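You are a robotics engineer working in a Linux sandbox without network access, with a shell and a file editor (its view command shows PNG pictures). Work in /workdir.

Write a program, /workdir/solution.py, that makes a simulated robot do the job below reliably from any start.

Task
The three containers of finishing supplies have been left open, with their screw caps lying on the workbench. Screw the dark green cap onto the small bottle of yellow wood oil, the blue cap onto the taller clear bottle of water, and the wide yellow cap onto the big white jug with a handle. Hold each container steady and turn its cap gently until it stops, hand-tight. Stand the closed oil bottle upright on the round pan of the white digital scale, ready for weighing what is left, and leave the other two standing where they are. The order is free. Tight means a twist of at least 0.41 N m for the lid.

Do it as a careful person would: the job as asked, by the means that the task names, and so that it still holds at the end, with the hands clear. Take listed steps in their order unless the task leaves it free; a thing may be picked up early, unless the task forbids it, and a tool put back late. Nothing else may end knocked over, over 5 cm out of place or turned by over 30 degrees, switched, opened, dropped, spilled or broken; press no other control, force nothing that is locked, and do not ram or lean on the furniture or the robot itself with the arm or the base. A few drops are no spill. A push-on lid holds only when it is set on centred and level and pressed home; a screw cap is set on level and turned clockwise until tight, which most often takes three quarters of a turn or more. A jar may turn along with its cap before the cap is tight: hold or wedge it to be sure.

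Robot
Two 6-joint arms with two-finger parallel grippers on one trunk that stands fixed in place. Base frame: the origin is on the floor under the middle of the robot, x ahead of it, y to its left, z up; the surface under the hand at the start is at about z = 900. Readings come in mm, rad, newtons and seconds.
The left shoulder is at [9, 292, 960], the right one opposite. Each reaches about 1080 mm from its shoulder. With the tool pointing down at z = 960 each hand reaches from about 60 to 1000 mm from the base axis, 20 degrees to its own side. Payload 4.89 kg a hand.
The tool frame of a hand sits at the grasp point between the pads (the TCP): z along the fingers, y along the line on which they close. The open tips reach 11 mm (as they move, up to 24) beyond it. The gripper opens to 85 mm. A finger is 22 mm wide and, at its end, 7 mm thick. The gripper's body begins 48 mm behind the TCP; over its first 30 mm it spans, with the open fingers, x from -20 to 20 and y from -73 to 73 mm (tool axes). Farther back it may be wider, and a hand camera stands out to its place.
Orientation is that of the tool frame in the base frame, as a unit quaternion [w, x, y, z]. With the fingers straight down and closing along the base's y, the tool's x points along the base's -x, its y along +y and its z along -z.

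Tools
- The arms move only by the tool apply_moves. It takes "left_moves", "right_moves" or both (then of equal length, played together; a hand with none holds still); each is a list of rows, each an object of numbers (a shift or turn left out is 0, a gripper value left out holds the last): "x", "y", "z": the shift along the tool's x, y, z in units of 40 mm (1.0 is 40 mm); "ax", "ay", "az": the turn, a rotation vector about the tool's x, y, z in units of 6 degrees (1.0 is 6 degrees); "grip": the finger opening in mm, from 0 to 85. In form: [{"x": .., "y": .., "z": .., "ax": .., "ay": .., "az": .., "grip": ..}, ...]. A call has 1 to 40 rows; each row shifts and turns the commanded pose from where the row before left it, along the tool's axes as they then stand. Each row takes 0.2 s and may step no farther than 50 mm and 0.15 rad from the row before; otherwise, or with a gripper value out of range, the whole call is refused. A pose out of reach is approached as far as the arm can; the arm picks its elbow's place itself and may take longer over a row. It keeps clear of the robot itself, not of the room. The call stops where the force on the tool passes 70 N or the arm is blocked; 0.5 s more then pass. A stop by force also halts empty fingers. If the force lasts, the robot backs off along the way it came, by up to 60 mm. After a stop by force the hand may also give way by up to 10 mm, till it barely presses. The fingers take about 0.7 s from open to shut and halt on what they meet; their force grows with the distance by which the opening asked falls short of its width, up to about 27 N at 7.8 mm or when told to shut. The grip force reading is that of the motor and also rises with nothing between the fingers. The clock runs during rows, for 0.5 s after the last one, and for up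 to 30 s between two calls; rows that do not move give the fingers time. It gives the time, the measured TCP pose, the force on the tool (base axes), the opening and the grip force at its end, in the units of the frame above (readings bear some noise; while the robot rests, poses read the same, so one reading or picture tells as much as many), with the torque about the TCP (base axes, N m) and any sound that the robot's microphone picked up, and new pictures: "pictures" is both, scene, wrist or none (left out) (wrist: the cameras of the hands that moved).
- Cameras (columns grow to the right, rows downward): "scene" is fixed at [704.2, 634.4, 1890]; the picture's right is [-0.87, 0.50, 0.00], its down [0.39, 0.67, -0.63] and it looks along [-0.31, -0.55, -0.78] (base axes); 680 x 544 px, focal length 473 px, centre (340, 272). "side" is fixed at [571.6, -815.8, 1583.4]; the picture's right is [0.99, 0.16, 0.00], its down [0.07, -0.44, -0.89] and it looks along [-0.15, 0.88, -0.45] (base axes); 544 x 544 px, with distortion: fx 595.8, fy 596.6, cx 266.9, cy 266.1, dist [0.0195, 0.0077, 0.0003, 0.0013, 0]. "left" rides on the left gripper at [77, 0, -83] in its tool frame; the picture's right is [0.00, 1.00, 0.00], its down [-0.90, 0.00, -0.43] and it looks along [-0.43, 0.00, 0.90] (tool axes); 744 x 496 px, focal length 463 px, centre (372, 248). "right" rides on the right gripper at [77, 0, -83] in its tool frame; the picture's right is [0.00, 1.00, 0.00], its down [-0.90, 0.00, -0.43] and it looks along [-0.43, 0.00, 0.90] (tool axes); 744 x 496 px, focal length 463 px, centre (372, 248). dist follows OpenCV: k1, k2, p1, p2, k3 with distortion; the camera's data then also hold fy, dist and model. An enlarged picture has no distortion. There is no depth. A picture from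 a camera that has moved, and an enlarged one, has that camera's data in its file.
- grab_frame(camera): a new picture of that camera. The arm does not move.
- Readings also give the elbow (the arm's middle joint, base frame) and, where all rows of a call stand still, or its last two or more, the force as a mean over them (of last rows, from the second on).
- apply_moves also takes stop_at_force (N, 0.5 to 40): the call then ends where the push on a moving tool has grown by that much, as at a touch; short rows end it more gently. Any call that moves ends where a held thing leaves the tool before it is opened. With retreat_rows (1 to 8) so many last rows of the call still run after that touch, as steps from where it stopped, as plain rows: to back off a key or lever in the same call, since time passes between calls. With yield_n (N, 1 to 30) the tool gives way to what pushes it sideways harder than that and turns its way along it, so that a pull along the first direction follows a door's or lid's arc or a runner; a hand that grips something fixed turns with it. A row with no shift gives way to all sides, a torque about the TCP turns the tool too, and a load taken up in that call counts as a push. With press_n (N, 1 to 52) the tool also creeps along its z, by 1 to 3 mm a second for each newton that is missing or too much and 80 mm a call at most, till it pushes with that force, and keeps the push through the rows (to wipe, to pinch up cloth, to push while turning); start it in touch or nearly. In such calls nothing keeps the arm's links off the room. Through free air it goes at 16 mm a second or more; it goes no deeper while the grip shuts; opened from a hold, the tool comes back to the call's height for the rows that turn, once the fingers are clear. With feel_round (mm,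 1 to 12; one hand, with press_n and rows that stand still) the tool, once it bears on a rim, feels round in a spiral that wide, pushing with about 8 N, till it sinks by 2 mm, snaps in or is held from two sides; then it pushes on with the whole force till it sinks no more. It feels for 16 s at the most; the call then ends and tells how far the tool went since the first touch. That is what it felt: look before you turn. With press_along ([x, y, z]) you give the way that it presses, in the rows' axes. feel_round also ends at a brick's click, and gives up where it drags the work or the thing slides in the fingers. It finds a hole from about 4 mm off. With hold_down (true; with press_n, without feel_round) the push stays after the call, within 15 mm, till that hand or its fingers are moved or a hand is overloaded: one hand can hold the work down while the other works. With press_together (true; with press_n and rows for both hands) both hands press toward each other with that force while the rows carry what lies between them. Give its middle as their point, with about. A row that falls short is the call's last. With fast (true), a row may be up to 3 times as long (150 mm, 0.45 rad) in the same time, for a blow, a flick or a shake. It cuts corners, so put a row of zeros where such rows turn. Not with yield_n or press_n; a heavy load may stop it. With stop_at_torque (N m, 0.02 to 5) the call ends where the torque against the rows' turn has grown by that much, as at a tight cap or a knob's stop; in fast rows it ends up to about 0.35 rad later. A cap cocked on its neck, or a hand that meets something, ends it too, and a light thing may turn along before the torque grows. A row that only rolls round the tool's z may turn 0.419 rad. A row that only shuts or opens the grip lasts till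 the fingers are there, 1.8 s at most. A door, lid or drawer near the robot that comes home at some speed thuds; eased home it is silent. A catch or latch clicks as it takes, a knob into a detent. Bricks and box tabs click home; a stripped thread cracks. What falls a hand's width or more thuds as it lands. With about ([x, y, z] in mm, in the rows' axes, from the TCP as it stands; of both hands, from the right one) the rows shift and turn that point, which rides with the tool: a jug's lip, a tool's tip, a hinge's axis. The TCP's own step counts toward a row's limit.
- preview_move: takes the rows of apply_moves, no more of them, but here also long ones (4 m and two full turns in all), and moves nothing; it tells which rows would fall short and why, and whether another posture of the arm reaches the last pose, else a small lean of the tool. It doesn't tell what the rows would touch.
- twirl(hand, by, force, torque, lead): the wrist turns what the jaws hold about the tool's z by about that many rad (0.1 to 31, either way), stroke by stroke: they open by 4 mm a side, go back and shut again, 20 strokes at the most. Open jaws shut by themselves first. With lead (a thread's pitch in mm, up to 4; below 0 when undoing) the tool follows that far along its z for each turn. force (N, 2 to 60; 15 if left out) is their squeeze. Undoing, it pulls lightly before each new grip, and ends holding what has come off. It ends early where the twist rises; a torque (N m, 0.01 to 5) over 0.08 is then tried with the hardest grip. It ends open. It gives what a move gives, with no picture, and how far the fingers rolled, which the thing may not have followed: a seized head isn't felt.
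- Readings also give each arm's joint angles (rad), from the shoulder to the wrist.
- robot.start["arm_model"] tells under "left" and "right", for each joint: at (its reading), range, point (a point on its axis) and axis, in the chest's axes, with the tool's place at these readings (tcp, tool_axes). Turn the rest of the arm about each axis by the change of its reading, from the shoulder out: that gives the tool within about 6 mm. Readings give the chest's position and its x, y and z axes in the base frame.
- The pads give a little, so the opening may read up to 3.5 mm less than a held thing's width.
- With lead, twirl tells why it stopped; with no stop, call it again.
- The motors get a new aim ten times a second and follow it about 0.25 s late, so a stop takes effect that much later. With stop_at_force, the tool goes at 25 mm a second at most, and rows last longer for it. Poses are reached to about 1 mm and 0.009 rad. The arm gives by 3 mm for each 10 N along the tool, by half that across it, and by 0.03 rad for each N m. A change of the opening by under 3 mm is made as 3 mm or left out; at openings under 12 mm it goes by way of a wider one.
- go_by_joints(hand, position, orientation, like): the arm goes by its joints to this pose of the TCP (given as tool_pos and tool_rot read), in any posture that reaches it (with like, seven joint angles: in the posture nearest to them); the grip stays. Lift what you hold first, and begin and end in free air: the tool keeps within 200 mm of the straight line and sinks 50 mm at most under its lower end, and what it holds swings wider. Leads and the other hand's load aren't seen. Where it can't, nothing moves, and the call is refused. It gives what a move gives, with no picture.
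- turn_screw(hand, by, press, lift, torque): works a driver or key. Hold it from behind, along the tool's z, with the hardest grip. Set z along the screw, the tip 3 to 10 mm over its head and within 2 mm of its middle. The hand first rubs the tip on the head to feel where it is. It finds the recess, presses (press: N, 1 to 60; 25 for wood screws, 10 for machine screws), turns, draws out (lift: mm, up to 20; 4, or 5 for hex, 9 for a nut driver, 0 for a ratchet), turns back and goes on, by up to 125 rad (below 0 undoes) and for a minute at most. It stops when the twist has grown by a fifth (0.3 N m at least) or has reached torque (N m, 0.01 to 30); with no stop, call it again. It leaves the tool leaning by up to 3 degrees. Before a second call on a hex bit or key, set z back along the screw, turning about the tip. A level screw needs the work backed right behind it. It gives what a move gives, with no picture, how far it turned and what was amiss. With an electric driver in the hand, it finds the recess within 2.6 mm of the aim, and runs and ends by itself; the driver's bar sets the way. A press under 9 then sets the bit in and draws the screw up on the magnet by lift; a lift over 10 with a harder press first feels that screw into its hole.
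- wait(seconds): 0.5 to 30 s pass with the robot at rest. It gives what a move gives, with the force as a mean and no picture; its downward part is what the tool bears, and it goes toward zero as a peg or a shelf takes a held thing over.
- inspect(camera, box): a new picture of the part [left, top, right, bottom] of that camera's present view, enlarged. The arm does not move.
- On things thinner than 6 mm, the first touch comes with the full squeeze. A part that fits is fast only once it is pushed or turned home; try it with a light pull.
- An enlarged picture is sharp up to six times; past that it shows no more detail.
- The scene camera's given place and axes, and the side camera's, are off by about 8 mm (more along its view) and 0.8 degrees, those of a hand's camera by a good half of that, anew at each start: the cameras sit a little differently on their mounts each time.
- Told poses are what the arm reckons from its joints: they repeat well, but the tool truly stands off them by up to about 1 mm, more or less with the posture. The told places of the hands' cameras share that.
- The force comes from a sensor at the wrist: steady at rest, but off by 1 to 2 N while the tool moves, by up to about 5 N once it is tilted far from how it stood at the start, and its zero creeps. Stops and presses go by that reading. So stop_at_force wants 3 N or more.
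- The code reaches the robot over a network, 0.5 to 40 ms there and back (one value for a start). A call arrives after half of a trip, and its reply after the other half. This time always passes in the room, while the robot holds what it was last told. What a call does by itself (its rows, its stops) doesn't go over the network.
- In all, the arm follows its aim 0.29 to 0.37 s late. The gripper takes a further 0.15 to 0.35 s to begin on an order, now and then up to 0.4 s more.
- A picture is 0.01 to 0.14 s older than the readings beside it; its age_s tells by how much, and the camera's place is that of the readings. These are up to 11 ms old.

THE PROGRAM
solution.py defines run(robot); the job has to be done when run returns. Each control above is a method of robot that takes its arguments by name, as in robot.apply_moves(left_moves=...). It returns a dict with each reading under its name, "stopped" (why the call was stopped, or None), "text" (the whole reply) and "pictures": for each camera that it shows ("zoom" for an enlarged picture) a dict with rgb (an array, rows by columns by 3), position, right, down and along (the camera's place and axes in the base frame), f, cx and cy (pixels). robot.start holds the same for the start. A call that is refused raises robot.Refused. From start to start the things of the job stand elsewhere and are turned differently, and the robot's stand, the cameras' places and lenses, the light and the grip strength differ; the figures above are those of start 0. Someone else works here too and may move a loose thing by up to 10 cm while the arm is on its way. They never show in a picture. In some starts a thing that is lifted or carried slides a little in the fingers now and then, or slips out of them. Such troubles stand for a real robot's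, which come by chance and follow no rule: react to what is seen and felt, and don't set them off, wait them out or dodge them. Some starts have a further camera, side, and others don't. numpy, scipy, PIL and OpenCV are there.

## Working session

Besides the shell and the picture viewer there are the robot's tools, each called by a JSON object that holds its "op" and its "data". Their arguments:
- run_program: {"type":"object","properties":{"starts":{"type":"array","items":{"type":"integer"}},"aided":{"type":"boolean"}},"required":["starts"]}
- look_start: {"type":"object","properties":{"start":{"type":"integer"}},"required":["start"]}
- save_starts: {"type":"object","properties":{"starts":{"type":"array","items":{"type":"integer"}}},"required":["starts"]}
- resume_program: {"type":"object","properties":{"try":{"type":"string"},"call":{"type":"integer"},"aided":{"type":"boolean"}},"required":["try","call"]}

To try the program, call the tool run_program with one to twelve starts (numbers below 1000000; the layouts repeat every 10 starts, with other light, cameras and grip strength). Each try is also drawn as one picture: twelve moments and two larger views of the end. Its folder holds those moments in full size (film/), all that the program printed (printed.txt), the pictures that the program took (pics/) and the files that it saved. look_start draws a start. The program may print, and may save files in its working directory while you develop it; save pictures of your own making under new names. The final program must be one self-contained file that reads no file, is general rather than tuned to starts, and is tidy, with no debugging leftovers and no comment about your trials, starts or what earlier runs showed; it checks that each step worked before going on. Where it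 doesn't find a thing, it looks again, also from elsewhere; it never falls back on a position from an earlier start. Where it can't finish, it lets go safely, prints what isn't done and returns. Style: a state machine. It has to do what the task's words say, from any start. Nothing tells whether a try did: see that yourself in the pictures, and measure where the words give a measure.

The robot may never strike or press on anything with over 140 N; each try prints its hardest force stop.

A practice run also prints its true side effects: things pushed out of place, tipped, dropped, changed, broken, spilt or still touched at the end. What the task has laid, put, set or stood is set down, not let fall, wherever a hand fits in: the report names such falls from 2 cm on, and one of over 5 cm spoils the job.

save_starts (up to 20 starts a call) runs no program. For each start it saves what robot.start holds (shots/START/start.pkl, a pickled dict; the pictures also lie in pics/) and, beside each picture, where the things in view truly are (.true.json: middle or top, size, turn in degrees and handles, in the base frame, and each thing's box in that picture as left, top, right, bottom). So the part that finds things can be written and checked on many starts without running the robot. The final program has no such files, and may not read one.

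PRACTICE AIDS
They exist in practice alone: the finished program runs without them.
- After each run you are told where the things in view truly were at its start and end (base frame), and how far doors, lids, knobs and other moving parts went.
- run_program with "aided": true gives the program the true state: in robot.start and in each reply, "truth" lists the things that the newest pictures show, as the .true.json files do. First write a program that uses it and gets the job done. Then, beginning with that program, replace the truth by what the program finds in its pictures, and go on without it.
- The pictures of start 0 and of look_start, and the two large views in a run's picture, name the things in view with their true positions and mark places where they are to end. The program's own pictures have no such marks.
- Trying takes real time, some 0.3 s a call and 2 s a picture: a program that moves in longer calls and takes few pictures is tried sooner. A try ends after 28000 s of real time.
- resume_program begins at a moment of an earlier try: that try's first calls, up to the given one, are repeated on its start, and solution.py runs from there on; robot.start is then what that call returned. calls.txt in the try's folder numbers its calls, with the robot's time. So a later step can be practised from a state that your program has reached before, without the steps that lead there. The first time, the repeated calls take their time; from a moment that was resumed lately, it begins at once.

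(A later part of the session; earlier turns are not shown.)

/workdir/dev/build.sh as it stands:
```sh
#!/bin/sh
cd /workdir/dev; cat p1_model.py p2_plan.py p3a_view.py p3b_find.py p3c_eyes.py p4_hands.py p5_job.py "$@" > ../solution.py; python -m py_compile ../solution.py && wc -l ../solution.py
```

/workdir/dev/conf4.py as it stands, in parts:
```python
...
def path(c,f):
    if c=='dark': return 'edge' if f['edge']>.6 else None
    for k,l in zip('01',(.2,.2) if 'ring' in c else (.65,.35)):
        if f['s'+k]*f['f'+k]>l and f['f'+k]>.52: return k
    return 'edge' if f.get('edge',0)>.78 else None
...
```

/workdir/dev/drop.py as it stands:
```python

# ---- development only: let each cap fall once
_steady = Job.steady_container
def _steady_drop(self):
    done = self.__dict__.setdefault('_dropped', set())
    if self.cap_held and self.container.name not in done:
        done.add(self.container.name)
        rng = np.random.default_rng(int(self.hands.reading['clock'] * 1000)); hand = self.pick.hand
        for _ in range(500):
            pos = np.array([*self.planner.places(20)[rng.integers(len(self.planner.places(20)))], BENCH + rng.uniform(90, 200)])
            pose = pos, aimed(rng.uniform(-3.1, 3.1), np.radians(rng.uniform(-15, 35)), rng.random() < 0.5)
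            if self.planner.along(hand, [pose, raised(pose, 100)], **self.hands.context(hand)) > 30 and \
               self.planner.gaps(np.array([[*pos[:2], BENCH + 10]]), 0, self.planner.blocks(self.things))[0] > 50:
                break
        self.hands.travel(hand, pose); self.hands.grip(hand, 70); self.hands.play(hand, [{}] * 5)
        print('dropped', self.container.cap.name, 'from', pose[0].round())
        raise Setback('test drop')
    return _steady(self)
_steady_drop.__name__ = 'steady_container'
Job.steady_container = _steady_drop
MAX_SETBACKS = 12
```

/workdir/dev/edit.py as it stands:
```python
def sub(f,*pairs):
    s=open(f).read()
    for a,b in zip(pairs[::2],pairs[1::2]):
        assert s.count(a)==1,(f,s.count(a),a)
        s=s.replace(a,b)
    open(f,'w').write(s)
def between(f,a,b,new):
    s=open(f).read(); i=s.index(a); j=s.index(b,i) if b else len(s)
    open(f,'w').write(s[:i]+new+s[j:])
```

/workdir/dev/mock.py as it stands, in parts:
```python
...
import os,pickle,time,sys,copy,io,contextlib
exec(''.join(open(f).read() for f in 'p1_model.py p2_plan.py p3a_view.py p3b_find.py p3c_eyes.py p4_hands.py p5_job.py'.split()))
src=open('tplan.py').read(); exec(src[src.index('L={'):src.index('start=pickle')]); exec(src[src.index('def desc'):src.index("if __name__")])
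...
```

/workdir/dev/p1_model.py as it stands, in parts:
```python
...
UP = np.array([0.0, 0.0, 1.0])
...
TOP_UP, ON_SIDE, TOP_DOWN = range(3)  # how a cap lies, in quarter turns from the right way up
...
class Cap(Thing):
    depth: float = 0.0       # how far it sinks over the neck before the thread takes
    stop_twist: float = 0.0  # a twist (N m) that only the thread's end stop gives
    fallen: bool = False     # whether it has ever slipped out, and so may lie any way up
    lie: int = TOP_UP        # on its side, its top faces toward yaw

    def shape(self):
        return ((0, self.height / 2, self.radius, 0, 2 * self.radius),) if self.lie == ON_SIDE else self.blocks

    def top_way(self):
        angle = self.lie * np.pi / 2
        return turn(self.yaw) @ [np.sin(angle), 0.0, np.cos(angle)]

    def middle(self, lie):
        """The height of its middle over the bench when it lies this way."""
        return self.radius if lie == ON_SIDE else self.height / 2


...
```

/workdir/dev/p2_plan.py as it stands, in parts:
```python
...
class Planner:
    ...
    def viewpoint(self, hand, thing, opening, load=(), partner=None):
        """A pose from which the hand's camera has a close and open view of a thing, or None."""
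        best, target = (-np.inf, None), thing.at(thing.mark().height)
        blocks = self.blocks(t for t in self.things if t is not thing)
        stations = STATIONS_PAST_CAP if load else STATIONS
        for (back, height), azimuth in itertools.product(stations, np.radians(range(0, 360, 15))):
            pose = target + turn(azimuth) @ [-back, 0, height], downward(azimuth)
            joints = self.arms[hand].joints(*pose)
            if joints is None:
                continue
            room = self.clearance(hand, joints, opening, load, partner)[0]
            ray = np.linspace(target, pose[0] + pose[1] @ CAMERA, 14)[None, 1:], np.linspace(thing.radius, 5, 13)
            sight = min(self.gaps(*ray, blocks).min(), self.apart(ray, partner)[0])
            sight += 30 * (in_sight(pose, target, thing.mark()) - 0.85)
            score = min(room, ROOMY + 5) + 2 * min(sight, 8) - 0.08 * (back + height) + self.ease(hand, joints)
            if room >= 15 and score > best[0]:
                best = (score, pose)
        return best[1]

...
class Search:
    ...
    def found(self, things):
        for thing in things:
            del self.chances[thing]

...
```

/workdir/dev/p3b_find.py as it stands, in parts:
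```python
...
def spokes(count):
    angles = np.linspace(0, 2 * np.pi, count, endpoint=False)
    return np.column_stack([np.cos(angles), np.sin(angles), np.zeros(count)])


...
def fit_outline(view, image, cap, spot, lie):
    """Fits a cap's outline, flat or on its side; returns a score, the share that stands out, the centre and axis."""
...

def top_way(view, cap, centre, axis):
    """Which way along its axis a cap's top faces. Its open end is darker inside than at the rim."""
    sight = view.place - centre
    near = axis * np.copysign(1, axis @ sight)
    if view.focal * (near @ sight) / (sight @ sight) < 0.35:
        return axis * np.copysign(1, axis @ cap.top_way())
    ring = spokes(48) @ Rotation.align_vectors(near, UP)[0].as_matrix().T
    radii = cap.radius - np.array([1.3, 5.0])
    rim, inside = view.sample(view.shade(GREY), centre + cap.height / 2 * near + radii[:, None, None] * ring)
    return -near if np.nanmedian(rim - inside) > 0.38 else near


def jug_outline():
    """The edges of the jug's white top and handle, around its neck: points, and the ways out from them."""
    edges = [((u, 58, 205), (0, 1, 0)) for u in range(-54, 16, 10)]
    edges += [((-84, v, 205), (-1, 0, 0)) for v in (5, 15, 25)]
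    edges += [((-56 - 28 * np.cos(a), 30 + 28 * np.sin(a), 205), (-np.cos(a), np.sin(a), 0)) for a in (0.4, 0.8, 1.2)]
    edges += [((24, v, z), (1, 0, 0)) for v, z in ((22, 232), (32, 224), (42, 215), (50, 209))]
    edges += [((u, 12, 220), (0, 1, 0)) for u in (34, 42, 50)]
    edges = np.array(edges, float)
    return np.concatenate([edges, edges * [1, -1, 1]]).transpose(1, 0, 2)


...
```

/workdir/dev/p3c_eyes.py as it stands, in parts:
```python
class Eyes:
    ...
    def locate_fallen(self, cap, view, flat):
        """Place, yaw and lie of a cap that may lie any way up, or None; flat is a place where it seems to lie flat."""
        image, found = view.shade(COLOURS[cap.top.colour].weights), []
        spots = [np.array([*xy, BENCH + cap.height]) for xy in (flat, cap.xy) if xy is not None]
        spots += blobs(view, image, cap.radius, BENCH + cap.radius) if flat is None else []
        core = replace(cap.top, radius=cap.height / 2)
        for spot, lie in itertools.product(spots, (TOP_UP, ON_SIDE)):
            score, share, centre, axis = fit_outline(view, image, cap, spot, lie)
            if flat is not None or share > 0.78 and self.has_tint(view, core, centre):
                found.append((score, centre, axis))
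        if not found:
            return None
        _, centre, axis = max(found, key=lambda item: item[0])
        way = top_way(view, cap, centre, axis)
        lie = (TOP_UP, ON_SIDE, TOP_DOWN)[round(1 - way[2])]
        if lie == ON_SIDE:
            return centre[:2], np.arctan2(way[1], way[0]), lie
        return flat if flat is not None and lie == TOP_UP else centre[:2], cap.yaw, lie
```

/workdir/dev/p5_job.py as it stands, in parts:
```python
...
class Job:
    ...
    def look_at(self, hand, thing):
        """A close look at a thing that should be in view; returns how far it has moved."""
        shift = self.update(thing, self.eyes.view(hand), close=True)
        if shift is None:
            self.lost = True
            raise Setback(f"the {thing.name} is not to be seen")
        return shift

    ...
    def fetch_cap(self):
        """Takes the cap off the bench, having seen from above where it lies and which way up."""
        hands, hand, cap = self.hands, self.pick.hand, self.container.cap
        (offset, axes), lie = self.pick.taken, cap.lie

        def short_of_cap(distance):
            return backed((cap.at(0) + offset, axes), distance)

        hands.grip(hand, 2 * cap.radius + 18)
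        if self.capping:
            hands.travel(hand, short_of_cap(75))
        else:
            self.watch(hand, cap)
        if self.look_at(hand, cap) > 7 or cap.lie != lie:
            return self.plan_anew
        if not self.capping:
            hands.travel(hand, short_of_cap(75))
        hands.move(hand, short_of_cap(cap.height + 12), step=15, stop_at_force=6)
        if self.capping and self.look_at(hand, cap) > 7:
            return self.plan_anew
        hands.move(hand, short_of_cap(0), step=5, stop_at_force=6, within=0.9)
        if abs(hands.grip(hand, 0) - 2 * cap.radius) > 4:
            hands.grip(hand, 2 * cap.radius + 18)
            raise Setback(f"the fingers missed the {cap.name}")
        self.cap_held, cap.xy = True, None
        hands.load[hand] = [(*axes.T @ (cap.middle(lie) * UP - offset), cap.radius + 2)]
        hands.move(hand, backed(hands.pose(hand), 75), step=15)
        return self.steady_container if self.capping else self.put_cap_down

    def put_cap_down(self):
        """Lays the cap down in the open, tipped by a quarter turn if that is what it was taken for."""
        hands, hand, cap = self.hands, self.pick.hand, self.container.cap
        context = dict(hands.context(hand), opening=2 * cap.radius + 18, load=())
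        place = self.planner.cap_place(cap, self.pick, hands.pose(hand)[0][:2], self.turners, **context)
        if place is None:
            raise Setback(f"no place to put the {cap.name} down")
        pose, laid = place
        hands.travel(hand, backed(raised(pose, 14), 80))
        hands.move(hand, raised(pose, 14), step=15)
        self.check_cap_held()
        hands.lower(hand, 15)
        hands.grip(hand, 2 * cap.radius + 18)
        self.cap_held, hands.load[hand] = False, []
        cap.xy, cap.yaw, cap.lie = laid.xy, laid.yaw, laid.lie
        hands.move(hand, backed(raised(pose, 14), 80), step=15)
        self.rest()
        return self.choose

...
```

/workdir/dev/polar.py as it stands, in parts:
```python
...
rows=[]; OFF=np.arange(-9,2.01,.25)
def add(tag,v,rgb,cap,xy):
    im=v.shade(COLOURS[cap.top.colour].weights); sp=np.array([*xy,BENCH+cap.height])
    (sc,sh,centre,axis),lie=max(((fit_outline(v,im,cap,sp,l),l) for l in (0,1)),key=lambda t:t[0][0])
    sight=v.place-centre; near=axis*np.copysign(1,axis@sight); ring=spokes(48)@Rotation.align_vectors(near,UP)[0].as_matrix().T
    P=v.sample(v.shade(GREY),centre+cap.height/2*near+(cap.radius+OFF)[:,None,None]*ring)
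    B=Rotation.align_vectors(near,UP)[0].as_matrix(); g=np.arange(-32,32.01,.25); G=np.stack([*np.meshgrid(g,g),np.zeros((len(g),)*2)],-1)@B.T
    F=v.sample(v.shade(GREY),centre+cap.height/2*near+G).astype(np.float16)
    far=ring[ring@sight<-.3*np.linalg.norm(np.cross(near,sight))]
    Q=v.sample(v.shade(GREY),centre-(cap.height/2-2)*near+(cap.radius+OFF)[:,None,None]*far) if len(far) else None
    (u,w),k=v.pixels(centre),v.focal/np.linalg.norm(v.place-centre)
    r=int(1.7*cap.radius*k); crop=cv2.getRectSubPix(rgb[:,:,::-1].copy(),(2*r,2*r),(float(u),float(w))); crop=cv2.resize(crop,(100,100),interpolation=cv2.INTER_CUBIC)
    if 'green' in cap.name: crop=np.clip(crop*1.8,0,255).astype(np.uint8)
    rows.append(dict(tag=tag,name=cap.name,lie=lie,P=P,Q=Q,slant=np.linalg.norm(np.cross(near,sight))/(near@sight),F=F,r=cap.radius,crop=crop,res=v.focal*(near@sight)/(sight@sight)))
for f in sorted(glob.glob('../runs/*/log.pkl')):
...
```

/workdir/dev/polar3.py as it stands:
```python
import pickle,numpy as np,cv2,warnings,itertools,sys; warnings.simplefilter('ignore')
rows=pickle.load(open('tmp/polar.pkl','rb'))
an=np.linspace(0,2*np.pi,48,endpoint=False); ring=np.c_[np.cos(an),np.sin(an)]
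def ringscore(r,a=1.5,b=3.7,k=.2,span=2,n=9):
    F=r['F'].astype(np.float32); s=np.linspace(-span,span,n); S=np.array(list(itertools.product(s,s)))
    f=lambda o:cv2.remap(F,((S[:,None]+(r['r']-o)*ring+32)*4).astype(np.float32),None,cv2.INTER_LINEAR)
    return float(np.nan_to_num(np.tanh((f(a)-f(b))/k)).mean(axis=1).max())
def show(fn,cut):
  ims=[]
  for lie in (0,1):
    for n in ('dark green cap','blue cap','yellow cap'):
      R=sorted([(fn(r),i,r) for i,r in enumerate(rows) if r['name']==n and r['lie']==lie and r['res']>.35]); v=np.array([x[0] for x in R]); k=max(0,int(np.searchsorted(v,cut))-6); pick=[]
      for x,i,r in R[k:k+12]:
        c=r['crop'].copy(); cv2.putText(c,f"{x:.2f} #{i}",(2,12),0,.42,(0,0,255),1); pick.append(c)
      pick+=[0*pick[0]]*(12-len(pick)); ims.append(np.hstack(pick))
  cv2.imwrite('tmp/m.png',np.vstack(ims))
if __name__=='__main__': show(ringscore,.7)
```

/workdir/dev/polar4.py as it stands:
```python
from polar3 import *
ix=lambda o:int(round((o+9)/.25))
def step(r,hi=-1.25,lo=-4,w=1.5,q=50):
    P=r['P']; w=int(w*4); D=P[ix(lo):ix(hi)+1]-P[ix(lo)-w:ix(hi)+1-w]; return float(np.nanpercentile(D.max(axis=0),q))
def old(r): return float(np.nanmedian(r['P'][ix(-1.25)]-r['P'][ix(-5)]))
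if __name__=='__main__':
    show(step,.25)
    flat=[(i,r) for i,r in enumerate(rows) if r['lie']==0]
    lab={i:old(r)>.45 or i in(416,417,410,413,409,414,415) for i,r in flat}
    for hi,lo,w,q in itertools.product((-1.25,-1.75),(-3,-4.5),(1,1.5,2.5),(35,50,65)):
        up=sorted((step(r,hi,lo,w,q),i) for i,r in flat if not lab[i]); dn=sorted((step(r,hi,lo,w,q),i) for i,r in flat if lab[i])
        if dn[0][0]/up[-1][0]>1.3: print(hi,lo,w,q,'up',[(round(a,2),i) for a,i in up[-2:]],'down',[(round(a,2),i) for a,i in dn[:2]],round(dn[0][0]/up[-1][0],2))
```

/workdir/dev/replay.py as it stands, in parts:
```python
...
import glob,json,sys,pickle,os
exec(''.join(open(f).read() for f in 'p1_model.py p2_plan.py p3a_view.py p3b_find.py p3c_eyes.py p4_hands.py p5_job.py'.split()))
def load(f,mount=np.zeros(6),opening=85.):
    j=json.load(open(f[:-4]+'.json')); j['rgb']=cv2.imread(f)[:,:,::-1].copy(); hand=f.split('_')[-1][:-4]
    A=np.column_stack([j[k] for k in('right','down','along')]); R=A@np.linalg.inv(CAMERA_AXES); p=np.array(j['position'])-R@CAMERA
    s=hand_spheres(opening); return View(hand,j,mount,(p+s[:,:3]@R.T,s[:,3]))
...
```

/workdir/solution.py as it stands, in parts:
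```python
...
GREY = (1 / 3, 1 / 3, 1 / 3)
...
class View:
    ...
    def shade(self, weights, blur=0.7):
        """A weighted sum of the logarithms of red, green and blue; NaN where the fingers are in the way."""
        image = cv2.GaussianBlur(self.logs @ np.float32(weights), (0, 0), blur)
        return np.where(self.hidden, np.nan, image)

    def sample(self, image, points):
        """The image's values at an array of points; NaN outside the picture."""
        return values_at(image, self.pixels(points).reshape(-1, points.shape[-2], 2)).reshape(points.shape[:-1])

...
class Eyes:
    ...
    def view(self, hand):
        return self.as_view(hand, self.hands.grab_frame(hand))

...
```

```bash
cd /workdir/dev; export OMP_NUM_THREADS=1 OPENBLAS_NUM_THREADS=1; cp /workdir/solution.py bak/solution_027.py; python - <<'E'
from edit import *
between('p3b_find.py','def top_way(view','def jug_outline','''def looks_open(view, cap, centre, near):
    """Whether a cap's near end is the open one: it darkens inside the rim, and from above its floor's edge shows."""
    image, ring = view.shade(GREY), spokes(48) @ Rotation.align_vectors(near, UP)[0].as_matrix().T
    radii = cap.radius - np.linspace(1, 7, 25)[:, None, None]
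    rim = view.sample(image, centre + cap.height / 2 * near + radii * ring)
    darkening = np.nanmedian((rim[1:13] - rim[7:19]).max(axis=0))
    if near[2] < 0.5:
        return darkening > 0.14
    far = ring[np.argsort(ring @ (view.place - centre))[:19]]
    floor = view.sample(image, centre - (cap.height / 2 - 2) * near + radii * far)
    return darkening + np.nanpercentile(np.abs(floor[4:] - floor[:-4]).max(axis=0), 25) > 0.62


def top_way(view, cap, centre, axis):
    """Which way along its axis a cap's top faces: as is known, else as it looks, else as was thought."""
    if cap.facing is not None and abs(axis @ cap.facing) > 0.5:
        return axis * np.sign(axis @ cap.facing)
    sight = view.place - centre
    near = axis * np.copysign(1, axis @ sight)
    if view.focal * (near @ sight) / (sight @ sight) > 0.42:
        return -near if looks_open(view, cap, centre, near) else near
    return axis * np.copysign(1, axis @ cap.top_way())


''')
sub('p1_model.py','''    depth: float = 0.0       # how far it sinks over the neck before the thread takes
    stop_twist: float = 0.0  # a twist (N m) that only the thread's end stop gives
    fallen: bool = False     # whether it has ever slipped out, and so may lie any way up
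    lie: int = TOP_UP        # on its side, its top faces toward yaw
''','''    depth: float = 0.0         # how far it sinks over the neck before the thread takes
    stop_twist: float = 0.0    # a twist (N m) that only the thread's end stop gives
    fallen: bool = False       # whether it has ever slipped out, and so may lie any way up
    lie: int = TOP_UP          # on its side, its top faces toward yaw
    facing: np.ndarray = None  # on its side, that way once it is known from a close look or from laying it down
''','''    def middle(self, lie):''','''    def note_facing(self):
        self.facing = self.top_way() if self.lie == ON_SIDE else None

    def middle(self, lie):''')
sub('p2_plan.py','''            if room >= 15 and score > best[0]:
''','''            if isinstance(thing, Cap) and thing.lie == ON_SIDE:
                score += 20 * abs(np.cos(azimuth - thing.yaw))
            if room >= 15 and score > best[0]:
''','''"""A pose from which the hand's camera has a close and open view of a thing, or None."""''',
'''"""A pose with a close and open view of a thing (end on, for a cap on its side), or None."""''')
sub('p5_job.py','''        if self.look_at(hand, cap) > 7 or cap.lie != lie:
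            return self.plan_anew
''','''        moved = self.look_at(hand, cap) > 7 or cap.lie != lie
        if lie == ON_SIDE:
            cap.note_facing()
        if moved:
            return self.plan_anew
''','''        self.cap_held, cap.xy = True, None
''','''        self.cap_held, cap.xy, cap.facing = True, None, None
''','''        cap.xy, cap.yaw, cap.lie = laid.xy, laid.yaw, laid.lie
''','''        cap.xy, cap.yaw, cap.lie = laid.xy, laid.yaw, laid.lie
        cap.note_facing()
''')
sub('polar.py',"P=P,Q=Q,","P=P,Q=Q,open=looks_open(v,cap,centre,near),")
E
timeout 560 python polar.py 2>&1 | grep -v Warn | tail -3; python - <<'E'
from polar4 import *
flat=[(i,r) for i,r in enumerate(rows) if r['lie']==0]
print('flat',len(flat),'wrong',[i for i,r in flat if r['open']!=(old(r)>.45 or i in(318,319))])
S=sorted((bool(r['open']),step(r),i) for i,r in enumerate(rows) if r['lie']==1 and r['res']>.42); k=sum(not s[0] for s in S); print(len(S),k)
ims=[]
for o,x,i in S[:k+10]:
    c=rows[i]['crop'].copy(); cv2.putText(c,f"{'O' if o else 'T'} {x:.2f} {rows[i]['res']:.2f}",(2,12),0,.42,(0,0,255),1); ims.append(c)
while len(ims)%12: ims.append(0*ims[0])
cv2.imwrite('tmp/m.png',np.vstack([np.hstack(ims[k:k+12]) for k in range(0,len(ims),12)]))
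E
```

```text
flat 597 wrong []
101 30
```

View /workdir/dev/tmp/m.png

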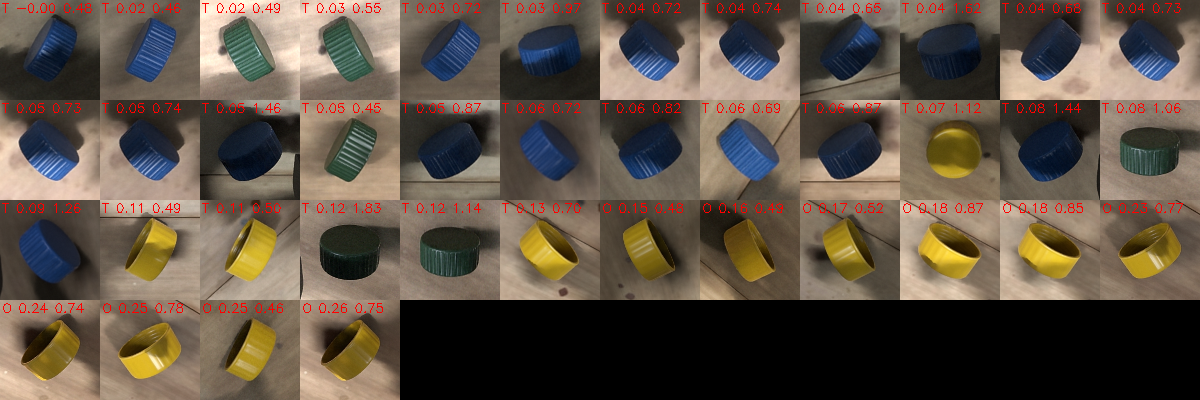

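```bash
cd /workdir/dev; export OMP_NUM_THREADS=1 OPENBLAS_NUM_THREADS=1; python - <<'E'
from edit import *
sub('polar.py',"P=P,Q=Q,","P=P,Q=Q,diff=fit_outline(v,im,cap,sp,0)[0]-fit_outline(v,im,cap,sp,1)[0],")
E
timeout 560 python polar.py 2>&1 | grep -v Warn | tail -3; python - <<'E'
from polar4 import *
for n in ('green','blue','yellow'):
    d=np.sort([r['diff'] for r in rows if n in r['name']]); k=np.searchsorted(d,0); print(n,d[k-6:k].round(2),d[k:k+6].round(2))
E
```

```text
green [-0.3  -0.29 -0.28 -0.25 -0.22 -0.17] [0.06 0.06 0.07 0.07 0.07 0.07]
blue [-0.36 -0.36 -0.34 -0.32 -0.3  -0.26] [0.11 0.14 0.14 0.14 0.15 0.15]
yellow [-0.36 -0.36 -0.35 -0.34 -0.31 -0.02] [0.02 0.05 0.06 0.06 0.07 0.07]
```

```bash
cd /workdir/dev; export OMP_NUM_THREADS=1 OPENBLAS_NUM_THREADS=1; python - <<'E'
from edit import *
sub('p3c_eyes.py',"found.append((score, centre, axis))","found.append((score - 0.09 * (lie == ON_SIDE), centre, axis))  # a free yaw always fits a little better")
E
grep -n "a free yaw" p3c_eyes.py | awk '{print length($0)}'; FALL=1 timeout 400 python mock.py 0 0 10 2>&1 | cut -c1-200 | tail -4; ./build.sh dbg.py
```

```text
122
(8, 8, 0) FAIL cpu 39 calls 1070 rows 4556 pics 281 least 12  {'choose: no way to go on; the scale is not found': 16}
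       moved yellow cap to [ 673. -208.] 0 | moved yellow cap to [ 716. -286.] 0 | moved: fell, lie 1
9 of 10
1775 ../solution.py
```

{"op": "run_program", "data": {"starts": [103,111], "aided": true}}

```text
start 103: the program ran to its end; ended at 573 s after 392 calls; force stops 0; side effects: none; picture: runs/028_start103/film.png
truly, at the start (base frame, mm): bottle of wood oil middle [612.0, 231.0, 974.0], turned 119.0 degrees; bottle of clean water middle [399.0, 132.0, 994.0], turned -70.0 degrees; deionised water jug middle [521.0, -404.0, 1034.0], turned -168.0 degrees; scale pan top [881.0, 292.0, 937.0], turned -90.0 degrees; lid middle [400.0, 50.0, 908.0], turned -90.0 degrees; lid middle [430.0, 270.0, 908.0], turned -90.0 degrees
truly, at the end (base frame, mm): bottle of wood oil middle [880.0, 292.0, 1012.0], turned 90.0 degrees; bottle of clean water middle [399.0, 132.0, 994.0], turned -69.0 degrees; deionised water jug middle [521.0, -404.0, 1034.0], turned -168.0 degrees; scale pan top [881.0, 292.0, 937.0], turned -90.0 degrees; lid middle [521.0, -404.0, 1160.0], turned 32.0 degrees; lid middle [399.0, 132.0, 1083.0], turned 142.0 degrees
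truly, parts that move: blue scale tare button slides from 0 (shut) to 2 (open) mm: -0 at the start, -0 to -0 on the way, -0 at the end; pink scale power button slides from 0 (shut) to 2 (open) mm: -0 at the start, -0 to -0 on the way, -0 at the end
The dark green cap is on the oil bottle, at 0.70 N m.
The blue cap is on the water bottle, at 0.67 N m.
The yellow cap is on the jug, at 0.96 N m.
Done: all three caps are tight and the oil bottle stands on the scale.
cpu 21 s, real 735 s, 51 pictures, 341 moves, clock 573

start 111: the program ran to its end; ended at 576 s after 392 calls; force stops 0; side effects: none; picture: runs/028_start111/film.png
truly, at the start (base frame, mm): bottle of wood oil middle [353.0, 191.0, 974.0], turned 97.0 degrees; bottle of clean water middle [475.0, 116.0, 994.0], turned 102.0 degrees; deionised water jug middle [508.0, -83.0, 1034.0], turned -149.0 degrees; scale pan top [832.0, 341.0, 937.0], turned -90.0 degrees
truly, at the end (base frame, mm): bottle of wood oil middle [830.0, 338.0, 1012.0], turned -35.0 degrees; bottle of clean water middle [474.0, 116.0, 994.0], turned 102.0 degrees; deionised water jug middle [508.0, -83.0, 1034.0], turned -150.0 degrees; scale pan top [832.0, 341.0, 937.0], turned -90.0 degrees; lid middle [508.0, -83.0, 1160.0], turned 37.0 degrees; lid middle [474.0, 116.0, 1083.0], turned 45.0 degrees
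truly, parts that move: blue scale tare button slides from 0 (shut) to 2 (open) mm: -0 at the start, -0 to -0 on the way, -0 at the end; pink scale power button slides from 0 (shut) to 2 (open) mm: -0 at the start, -0 to -0 on the way, -0 at the end
The dark green cap is on the oil bottle, at 0.59 N m.
The blue cap is on the water bottle, at 0.71 N m.
The yellow cap is on the jug, at 1.05 N m.
Done: all three caps are tight and the oil bottle stands on the scale.
cpu 19 s, real 743 s, 50 pictures, 342 moves, clock 576
```

```bash
cd /workdir/runs; python - <<'E'
import cv2,glob,numpy as np,json,os
out=[]
for run in ('027_start111','028_start111'):
    fs=[f for f in sorted(glob.glob(run+'/pics/*.png'),key=lambda f:int(os.path.basename(f).split('_')[0])) if '/000_' not in f]
    calls=[l.split() for l in open(run+'/calls.txt') if 'grab_frame' in l]
    ims=[]
    for f,c in zip(fs,calls):
        j=json.load(open(f[:-4]+'.json'))
        if float(c[1])<95 or j['position'][2]>1350: continue
        im=cv2.resize(cv2.imread(f),None,fx=.43,fy=.43,interpolation=cv2.INTER_AREA)
        cv2.putText(im,f'{run[:3]} {c[0]} {c[1]} {f.split("_")[-1][0]} {[int(x) for x in j["position"]]}',(3,14),0,.45,(0,0,255),1)
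        ims.append(im)
    out+=ims[:12 if run[2]=='7' else 8]
cv2.imwrite('/workdir/dev/tmp/m.png',np.vstack([np.hstack(out[k:k+4]) for k in range(0,len(out),4)]))
E
sed -n 95,125p 027_start111/calls.txt | tr '\n' ';' | sed 's/ s apply_moves//g'; echo; grep set_cap 028_start111/trace.txt | head -9 | cut -c1-200
```

```text
95 132.9;96 135.0;97 135.0 s grab_frame;98 138.9;99 139.7;100 140.8;101 142.1;102 143.9;103 161.2;104 178.0;105 178.9;106 180.1;107 181.2;108 185.1;109 185.9;110 187.2;111 189.6;112 191.9;113 194.0;114 194.8;115 198.3;116 199.2;117 201.0;118 202.7;119 204.0;120 205.8;121 206.7;122 213.6;123 214.4;124 215.9;125 216.9;
137.2 r travel<set_cap n16 p[353.0, 191.3, 1118.9] q6 -0.267 F[-0.4, -0.7, 0.6] T-0.01 w33.1/38.4  
138.0 r move<travel<set_cap n1 p[353.4, 191.9, 1118.3] q6 -0.253 F[0.1, -0.2, 0.0] T-0.01 w33.1/38.7  
138.9 r move<travel<set_cap n1 p[352.2, 191.4, 1098.0] q6 -0.262 F[-0.3, -0.7, -0.9] T0.0 w33.1/38.1  
140.1 r move<set_cap n2 p[352.9, 191.3, 1083.0] q6 -0.265 F[0.6, -1.0, -0.5] T0.0 w33.1/38.1  
142.7 r lower<set_cap n12 p[353.2, 191.7, 1063.7] q6 -0.264 F[0.3, 0.3, 1.2] T0.0 w33.1/38.3 stopped in row 10 (right hand): the force on the tool changed by as much as was asked; the commanded pose n
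144.0 r grip<set_cap n1 p[353.2, 191.7, 1063.8] q6 -0.264 F[0.0, 0.2, 1.0] T0.0 w48.4/0.1  
145.2 r move<set_cap n3 p[353.0, 191.4, 1091.6] q6 -0.264 F[-0.4, -0.9, 0.3] T-0.01 w48.4/0.0  
337.5 r travel<set_cap n6 p[474.7, 117.3, 1159.1] q6 -0.791 F[0.8, -0.3, 0.0] T0.0 w33.1/38.3  
338.3 r move<travel<set_cap n1 p[473.8, 116.9, 1158.4] q6 -0.789 F[0.2, -0.5, 0.4] T0.0 w33.1/37.6  
```

View /workdir/dev/tmp/m.png

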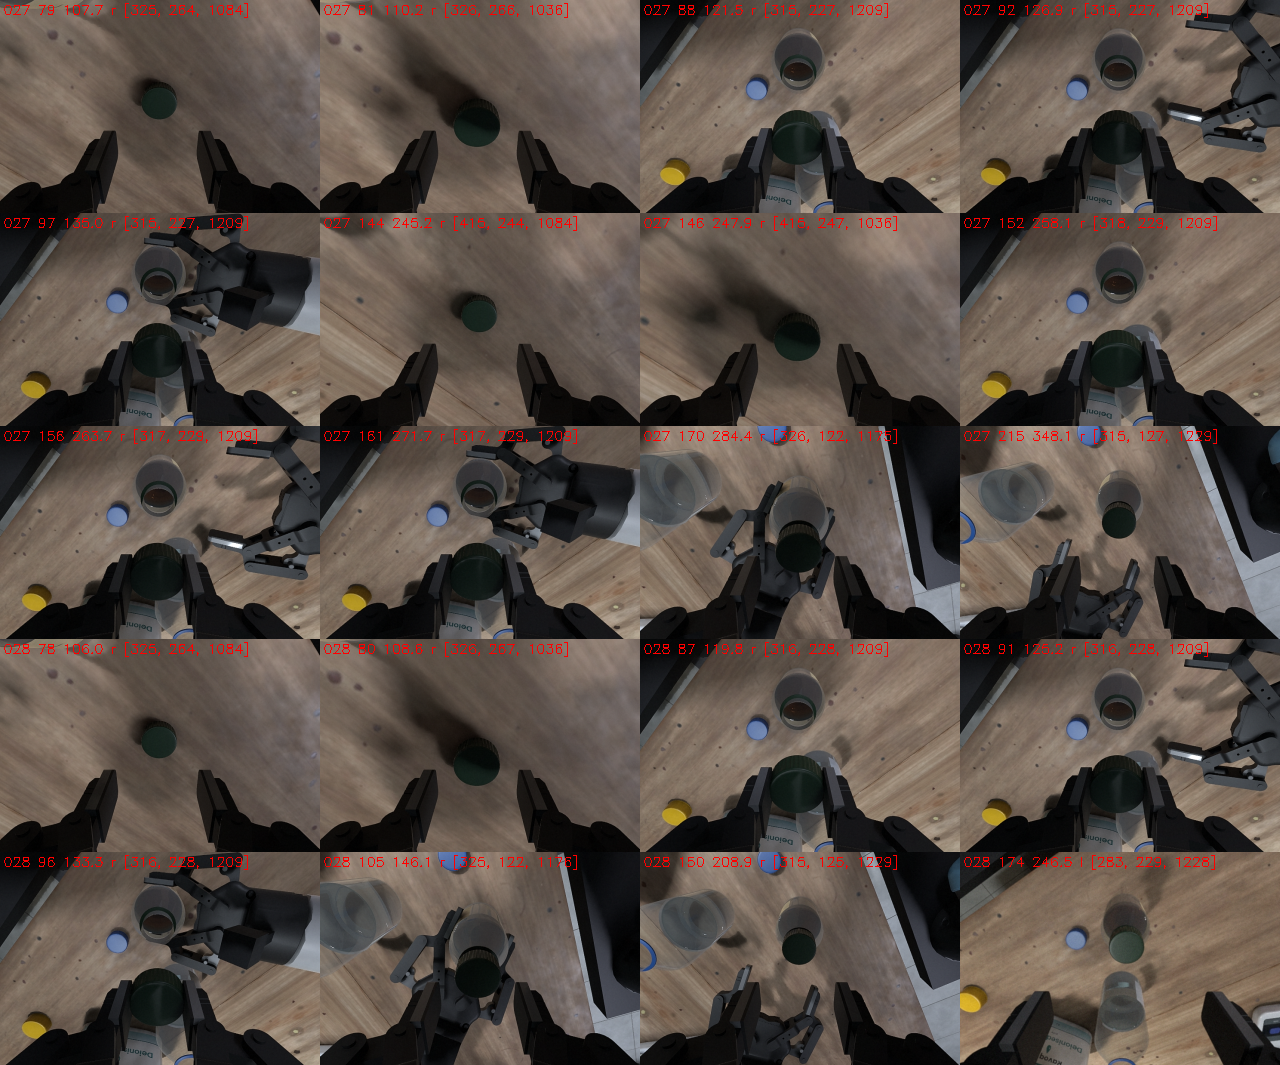

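```bash
cd /workdir/dev; python - <<'E'
from edit import *
sub('p3c_eyes.py',"""                found.append((score - 0.09 * (lie == ON_SIDE), centre, axis))  # a free yaw always fits a little better
""","""                found.append((score - 0.09 * (lie == ON_SIDE), centre, axis))  # its free yaw flatters the fit
""")
E
./build.sh dbg.py drop.py
```

```text
1796 ../solution.py
```

{"op": "run_program", "data": {"starts": [93,94,95,96,97,98], "aided": true}}

```text
start 93: the program ran to its end; ended at 1070 s after 703 calls; force stops 0; side effects: none; picture: runs/029_start93/film.png
truly, at the start (base frame, mm): bottle of wood oil middle [612.0, 231.0, 974.0], turned 119.0 degrees; bottle of clean water middle [399.0, 132.0, 994.0], turned -70.0 degrees; deionised water jug middle [521.0, -404.0, 1034.0], turned -168.0 degrees; scale pan top [882.0, 291.0, 937.0], turned -90.0 degrees; lid middle [400.0, -200.0, 911.0], turned -90.0 degrees; lid middle [400.0, 50.0, 908.0], turned -90.0 degrees
truly, at the end (base frame, mm): bottle of wood oil middle [880.0, 288.0, 1012.0], turned 90.0 degrees; bottle of clean water middle [400.0, 131.0, 994.0], turned -74.0 degrees; deionised water jug middle [521.0, -404.0, 1034.0], turned -169.0 degrees; scale pan top [882.0, 291.0, 937.0], turned -90.0 degrees; lid middle [521.0, -404.0, 1160.0], turned -15.0 degrees; lid middle [400.0, 131.0, 1083.0], turned -25.0 degrees
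truly, parts that move: blue scale tare button slides from 0 (shut) to 2 (open) mm: -0 at the start, -0 to -0 on the way, -0 at the end; pink scale power button slides from 0 (shut) to 2 (open) mm: -0 at the start, -0 to -0 on the way, -0 at the end
dropped dark green cap from [ 538.  275. 1098.]
Setback in steady_container: test drop
The dark green cap is on the oil bottle, at 0.64 N m.
dropped blue cap from [ 438.   35. 1079.]
Setback in steady_container: test drop
The blue cap is on the water bottle, at 0.61 N m.
dropped yellow cap from [ 498. -105. 1005.]
Setback in steady_container: test drop
The yellow cap is on the jug, at 0.95 N m.
Done: all three caps are tight and the oil bottle stands on the scale.
cpu 47 s, real 1217 s, 85 pictures, 618 moves, clock 1070

start 94: the program ran to its end; ended at 976 s after 655 calls; force stops 0; side effects: store water/cap was dropped, not set down; water/cap was dropped, not set down; oil/cap was dropped, not set down; picture: runs/029_start94/film.png
truly, at the start (base frame, mm): bottle of wood oil middle [423.0, 120.0, 974.0], turned -78.0 degrees; bottle of clean water middle [504.0, -68.0, 994.0], turned -20.0 degrees; deionised water jug middle [467.0, -396.0, 1034.0], turned -104.0 degrees; scale pan top [832.0, 291.0, 937.0], turned -90.0 degrees; lid middle [350.0, 50.0, 908.0], turned -90.0 degrees; lid middle [350.0, -200.0, 911.0], turned -90.0 degrees
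truly, at the end (base frame, mm): bottle of wood oil middle [834.0, 294.0, 1012.0], turned -168.0 degrees; bottle of clean water middle [505.0, -70.0, 994.0], turned -19.0 degrees; deionised water jug middle [467.0, -396.0, 1034.0], turned -104.0 degrees; scale pan top [832.0, 291.0, 937.0], turned -90.0 degrees; lid middle [467.0, -396.0, 1160.0], turned 37.0 degrees; lid middle [505.0, -70.0, 1083.0], turned 78.0 degrees
truly, parts that move: blue scale tare button slides from 0 (shut) to 2 (open) mm: -0 at the start, -0 to -0 on the way, -0 at the end; pink scale power button slides from 0 (shut) to 2 (open) mm: -0 at the start, -0 to -0 on the way, -0 at the end
dropped dark green cap from [ 373.  -38. 1074.]
Setback in steady_container: test drop
The dark green cap is on the oil bottle, at 0.71 N m.
dropped blue cap from [ 353.  202. 1096.]
Setback in steady_container: test drop
The blue cap is on the water bottle, at 0.60 N m.
dropped yellow cap from [ 373.  -18. 1082.]
Setback in steady_container: test drop
The yellow cap is on the jug, at 1.03 N m.
Done: all three caps are tight and the oil bottle stands on the scale.
cpu 46 s, real 1119 s, 81 pictures, 574 moves, clock 976

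start 95: the program ran to its end; ended at 2306 s after 1560 calls; force stops 0; side effects: oil/cap on the floor; picture: runs/029_start95/film.png
truly, at the start (base frame, mm): bottle of wood oil middle [614.0, 328.0, 974.0], turned -3.0 degrees; bottle of clean water middle [565.0, 103.0, 994.0], turned 38.0 degrees; deionised water jug middle [527.0, -344.0, 1034.0], turned -22.0 degrees; scale pan top [881.0, 342.0, 937.0], turned -90.0 degrees; lid middle [400.0, -150.0, 911.0], turned -90.0 degrees; lid middle [400.0, 100.0, 908.0], turned -90.0 degrees; lid middle [430.0, 320.0, 908.0], turned -90.0 degrees
truly, at the end (base frame, mm): bottle of wood oil middle [614.0, 328.0, 974.0], turned -3.0 degrees; bottle of clean water middle [566.0, 103.0, 994.0], turned 37.0 degrees; deionised water jug middle [527.0, -345.0, 1034.0], turned -23.0 degrees; scale pan top [881.0, 342.0, 937.0], turned -90.0 degrees; lid middle [527.0, -345.0, 1160.0], turned -110.0 degrees; lid middle [566.0, 103.0, 1083.0], turned -12.0 degrees
truly, parts that move: blue scale tare button slides from 0 (shut) to 2 (open) mm: -0 at the start, -0 to -0 on the way, -0 at the end; pink scale power button slides from 0 (shut) to 2 (open) mm: -0 at the start, -0 to -0 on the way, -0 at the end
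dropped dark green cap from [ 398. -225. 1044.]
Setback in steady_container: test drop
dropped blue cap from [ 518.  -85. 1014.]
Setback in steady_container: test drop
The blue cap is on the water bottle, at 0.60 N m.
dropped yellow cap from [ 398.  -45. 1049.]
Setback in steady_container: test drop
The yellow cap is on the jug, at 0.92 N m.
Setback in choose: no way to go on; the dark green cap is not found
Setback in choose: no way to go on; the dark green cap is not found
Setback in choose: no way to go on; the dark green cap is not found
Setback in choose: no way to go on; the dark green cap is not found
Setback in choose: no way to go on; the dark green cap is not found
Setback in choose: no way to go on; the dark green cap is not found
Setback in choose: no way to go on; the dark green cap is not found
Setback in choose: no way to go on; the dark green cap is not found
Setback in choose: no way to go on; the dark green cap is not found
Not done: the dark green cap is not tight on the oil bottle.
Not done: the oil bottle does not stand on the scale's pan.
cpu 244 s, real 2742 s, 282 pictures, 1278 moves, clock 2306

start 96: the program ran to its end; ended at 1030 s after 680 calls; force stops 0; side effects: store water/cap was dropped, not set down; water/cap was dropped, not set down; oil/cap was dropped, not set down; picture: runs/029_start96/film.png
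truly, at the start (base frame, mm): bottle of wood oil middle [590.0, 164.0, 974.0], turned -17.0 degrees; bottle of clean water middle [626.0, -103.0, 994.0], turned -174.0 degrees; deionised water jug middle [565.0, -378.0, 1034.0], turned -166.0 degrees; scale pan top [882.0, 341.0, 937.0], turned -90.0 degrees; lid middle [400.0, -150.0, 911.0], turned -90.0 degrees
truly, at the end (base frame, mm): bottle of wood oil middle [881.0, 339.0, 1012.0], turned 73.0 degrees; bottle of clean water middle [627.0, -104.0, 994.0], turned -173.0 degrees; deionised water jug middle [565.0, -379.0, 1034.0], turned -167.0 degrees; scale pan top [882.0, 341.0, 937.0], turned -90.0 degrees; lid middle [565.0, -379.0, 1160.0], turned 20.0 degrees
truly, parts that move: blue scale tare button slides from 0 (shut) to 2 (open) mm: -0 at the start, -0 to -0 on the way, -0 at the end; pink scale power button slides from 0 (shut) to 2 (open) mm: -0 at the start, -0 to -0 on the way, -0 at the end
dropped dark green cap from [ 438.   22. 1061.]
Setback in steady_container: test drop
The dark green cap is on the oil bottle, at 0.77 N m.
dropped blue cap from [ 438.  -18. 1084.]
Setback in steady_container: test drop
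The blue cap is on the water bottle, at 0.67 N m.
dropped yellow cap from [ 458. -238. 1087.]
Setback in steady_container: test drop
The yellow cap is on the jug, at 1.11 N m.
Done: all three caps are tight and the oil bottle stands on the scale.
cpu 40 s, real 1187 s, 86 pictures, 594 moves, clock 1030

start 97: the program ran to its end; ended at 1110 s after 687 calls; force stops 0; side effects: none; picture: runs/029_start97/film.png
truly, at the start (base frame, mm): bottle of wood oil middle [610.0, 127.0, 974.0], turned 16.0 degrees; bottle of clean water middle [534.0, -153.0, 994.0], turned 102.0 degrees; deionised water jug middle [501.0, -361.0, 1034.0], turned 58.0 degrees; scale pan top [781.0, 292.0, 937.0], turned -90.0 degrees; lid middle [300.0, 50.0, 908.0], turned -90.0 degrees; lid middle [330.0, 270.0, 908.0], turned -90.0 degrees
truly, at the end (base frame, mm): bottle of wood oil middle [782.0, 291.0, 1012.0], turned 106.0 degrees; bottle of clean water middle [533.0, -153.0, 994.0], turned 101.0 degrees; deionised water jug middle [500.0, -361.0, 1034.0], turned 57.0 degrees; scale pan top [781.0, 292.0, 937.0], turned -90.0 degrees; lid middle [500.0, -361.0, 1160.0], turned 106.0 degrees; lid middle [533.0, -153.0, 1083.0], turned 62.0 degrees
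truly, parts that move: blue scale tare button slides from 0 (shut) to 2 (open) mm: -0 at the start, -0 to -0 on the way, -0 at the end; pink scale power button slides from 0 (shut) to 2 (open) mm: -0 at the start, -0 to -0 on the way, -0 at the end
dropped dark green cap from [298. 260. 995.]
Setback in steady_container: test drop
The dark green cap is on the oil bottle, at 0.76 N m.
Setback in steady_container: the right arm did not get through: stopped in row 24 (right hand): the held thing left the tool; the commanded pose is now the measured one
The blue cap is on the water bottle, at 0.71 N m.
dropped yellow cap from [ 358.   60. 1089.]
Setback in steady_container: test drop
The yellow cap is on the jug, at 0.95 N m.
Done: all three caps are tight and the oil bottle stands on the scale.
cpu 47 s, real 1249 s, 84 pictures, 603 moves, clock 1110

start 98: the program ran to its end; ended at 989 s after 623 calls; force stops 0; side effects: water/cap was dropped, not set down; oil/cap was dropped, not set down; picture: runs/029_start98/film.png
truly, at the start (base frame, mm): bottle of wood oil middle [496.0, 68.0, 974.0], turned 57.0 degrees; bottle of clean water middle [605.0, 85.0, 994.0], turned 135.0 degrees; deionised water jug middle [580.0, -242.0, 1034.0], turned 113.0 degrees; scale pan top [832.0, 291.0, 937.0], turned -90.0 degrees; lid middle [380.0, 270.0, 908.0], turned -90.0 degrees; lid middle [350.0, 50.0, 908.0], turned -90.0 degrees; lid middle [350.0, -200.0, 911.0], turned -90.0 degrees
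truly, at the end (base frame, mm): bottle of wood oil middle [832.0, 290.0, 1012.0], turned 82.0 degrees; bottle of clean water middle [603.0, 85.0, 994.0], turned 134.0 degrees; deionised water jug middle [581.0, -242.0, 1034.0], turned 111.0 degrees; scale pan top [832.0, 291.0, 937.0], turned -90.0 degrees; lid middle [581.0, -242.0, 1160.0], turned 104.0 degrees
truly, parts that move: blue scale tare button slides from 0 (shut) to 2 (open) mm: -0 at the start, -0 to -0 on the way, -0 at the end; pink scale power button slides from 0 (shut) to 2 (open) mm: -0 at the start, -0 to -0 on the way, -0 at the end
dropped dark green cap from [ 430.  279. 1092.]
Setback in steady_container: test drop
The dark green cap is on the oil bottle, at 0.61 N m.
dropped blue cap from [ 410.  119. 1067.]
Setback in steady_container: test drop
The blue cap is on the water bottle, at 0.71 N m.
dropped yellow cap from [ 370.  -81. 1016.]
Setback in steady_container: test drop
The yellow cap is on the jug, at 0.97 N m.
Done: all three caps are tight and the oil bottle stands on the scale.
cpu 38 s, real 1187 s, 74 pictures, 549 moves, clock 990
```

```bash
cd /workdir/dev; python - <<'E'
import pickle,glob,numpy as np
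for f in sorted(glob.glob('../runs/029_*/log.pkl')):
    log=pickle.load(open(f,'rb')); out={}
    for e in log:
        if 'fetch_cap' in e['where']:
            for n,r in (e.get('found') or {}).items():
                out.setdefault(n,[]).append('?' if r is None else 'USD'[r[2]]+(f"{np.degrees(r[1]):.0f}" if r[2]==1 else ''))
    print(f[8:-8],' | '.join(n[:4]+' '+' '.join(v[2:]) for n,v in out.items()))
E
```

```text
029_start93 dark D D S45 U U | blue D D S-28 U U | yell S51 S47 U U
029_start94 dark D S90 U U | blue D S152 U U | yell U U
029_start95 dark  | blue D S43 U U | yell D D S76 U U
029_start96 dark U U | blue D S76 U U | yell D D S45 U U
029_start97 dark D D S31 U U | blue D S0 U U | yell D S165 U U
029_start98 dark U U | blue D S60 U U | yell D S104 S104 U U
```

```bash
cd /workdir/dev; ./build.sh dbg.py shift.py
```

```text
1803 ../solution.py
```

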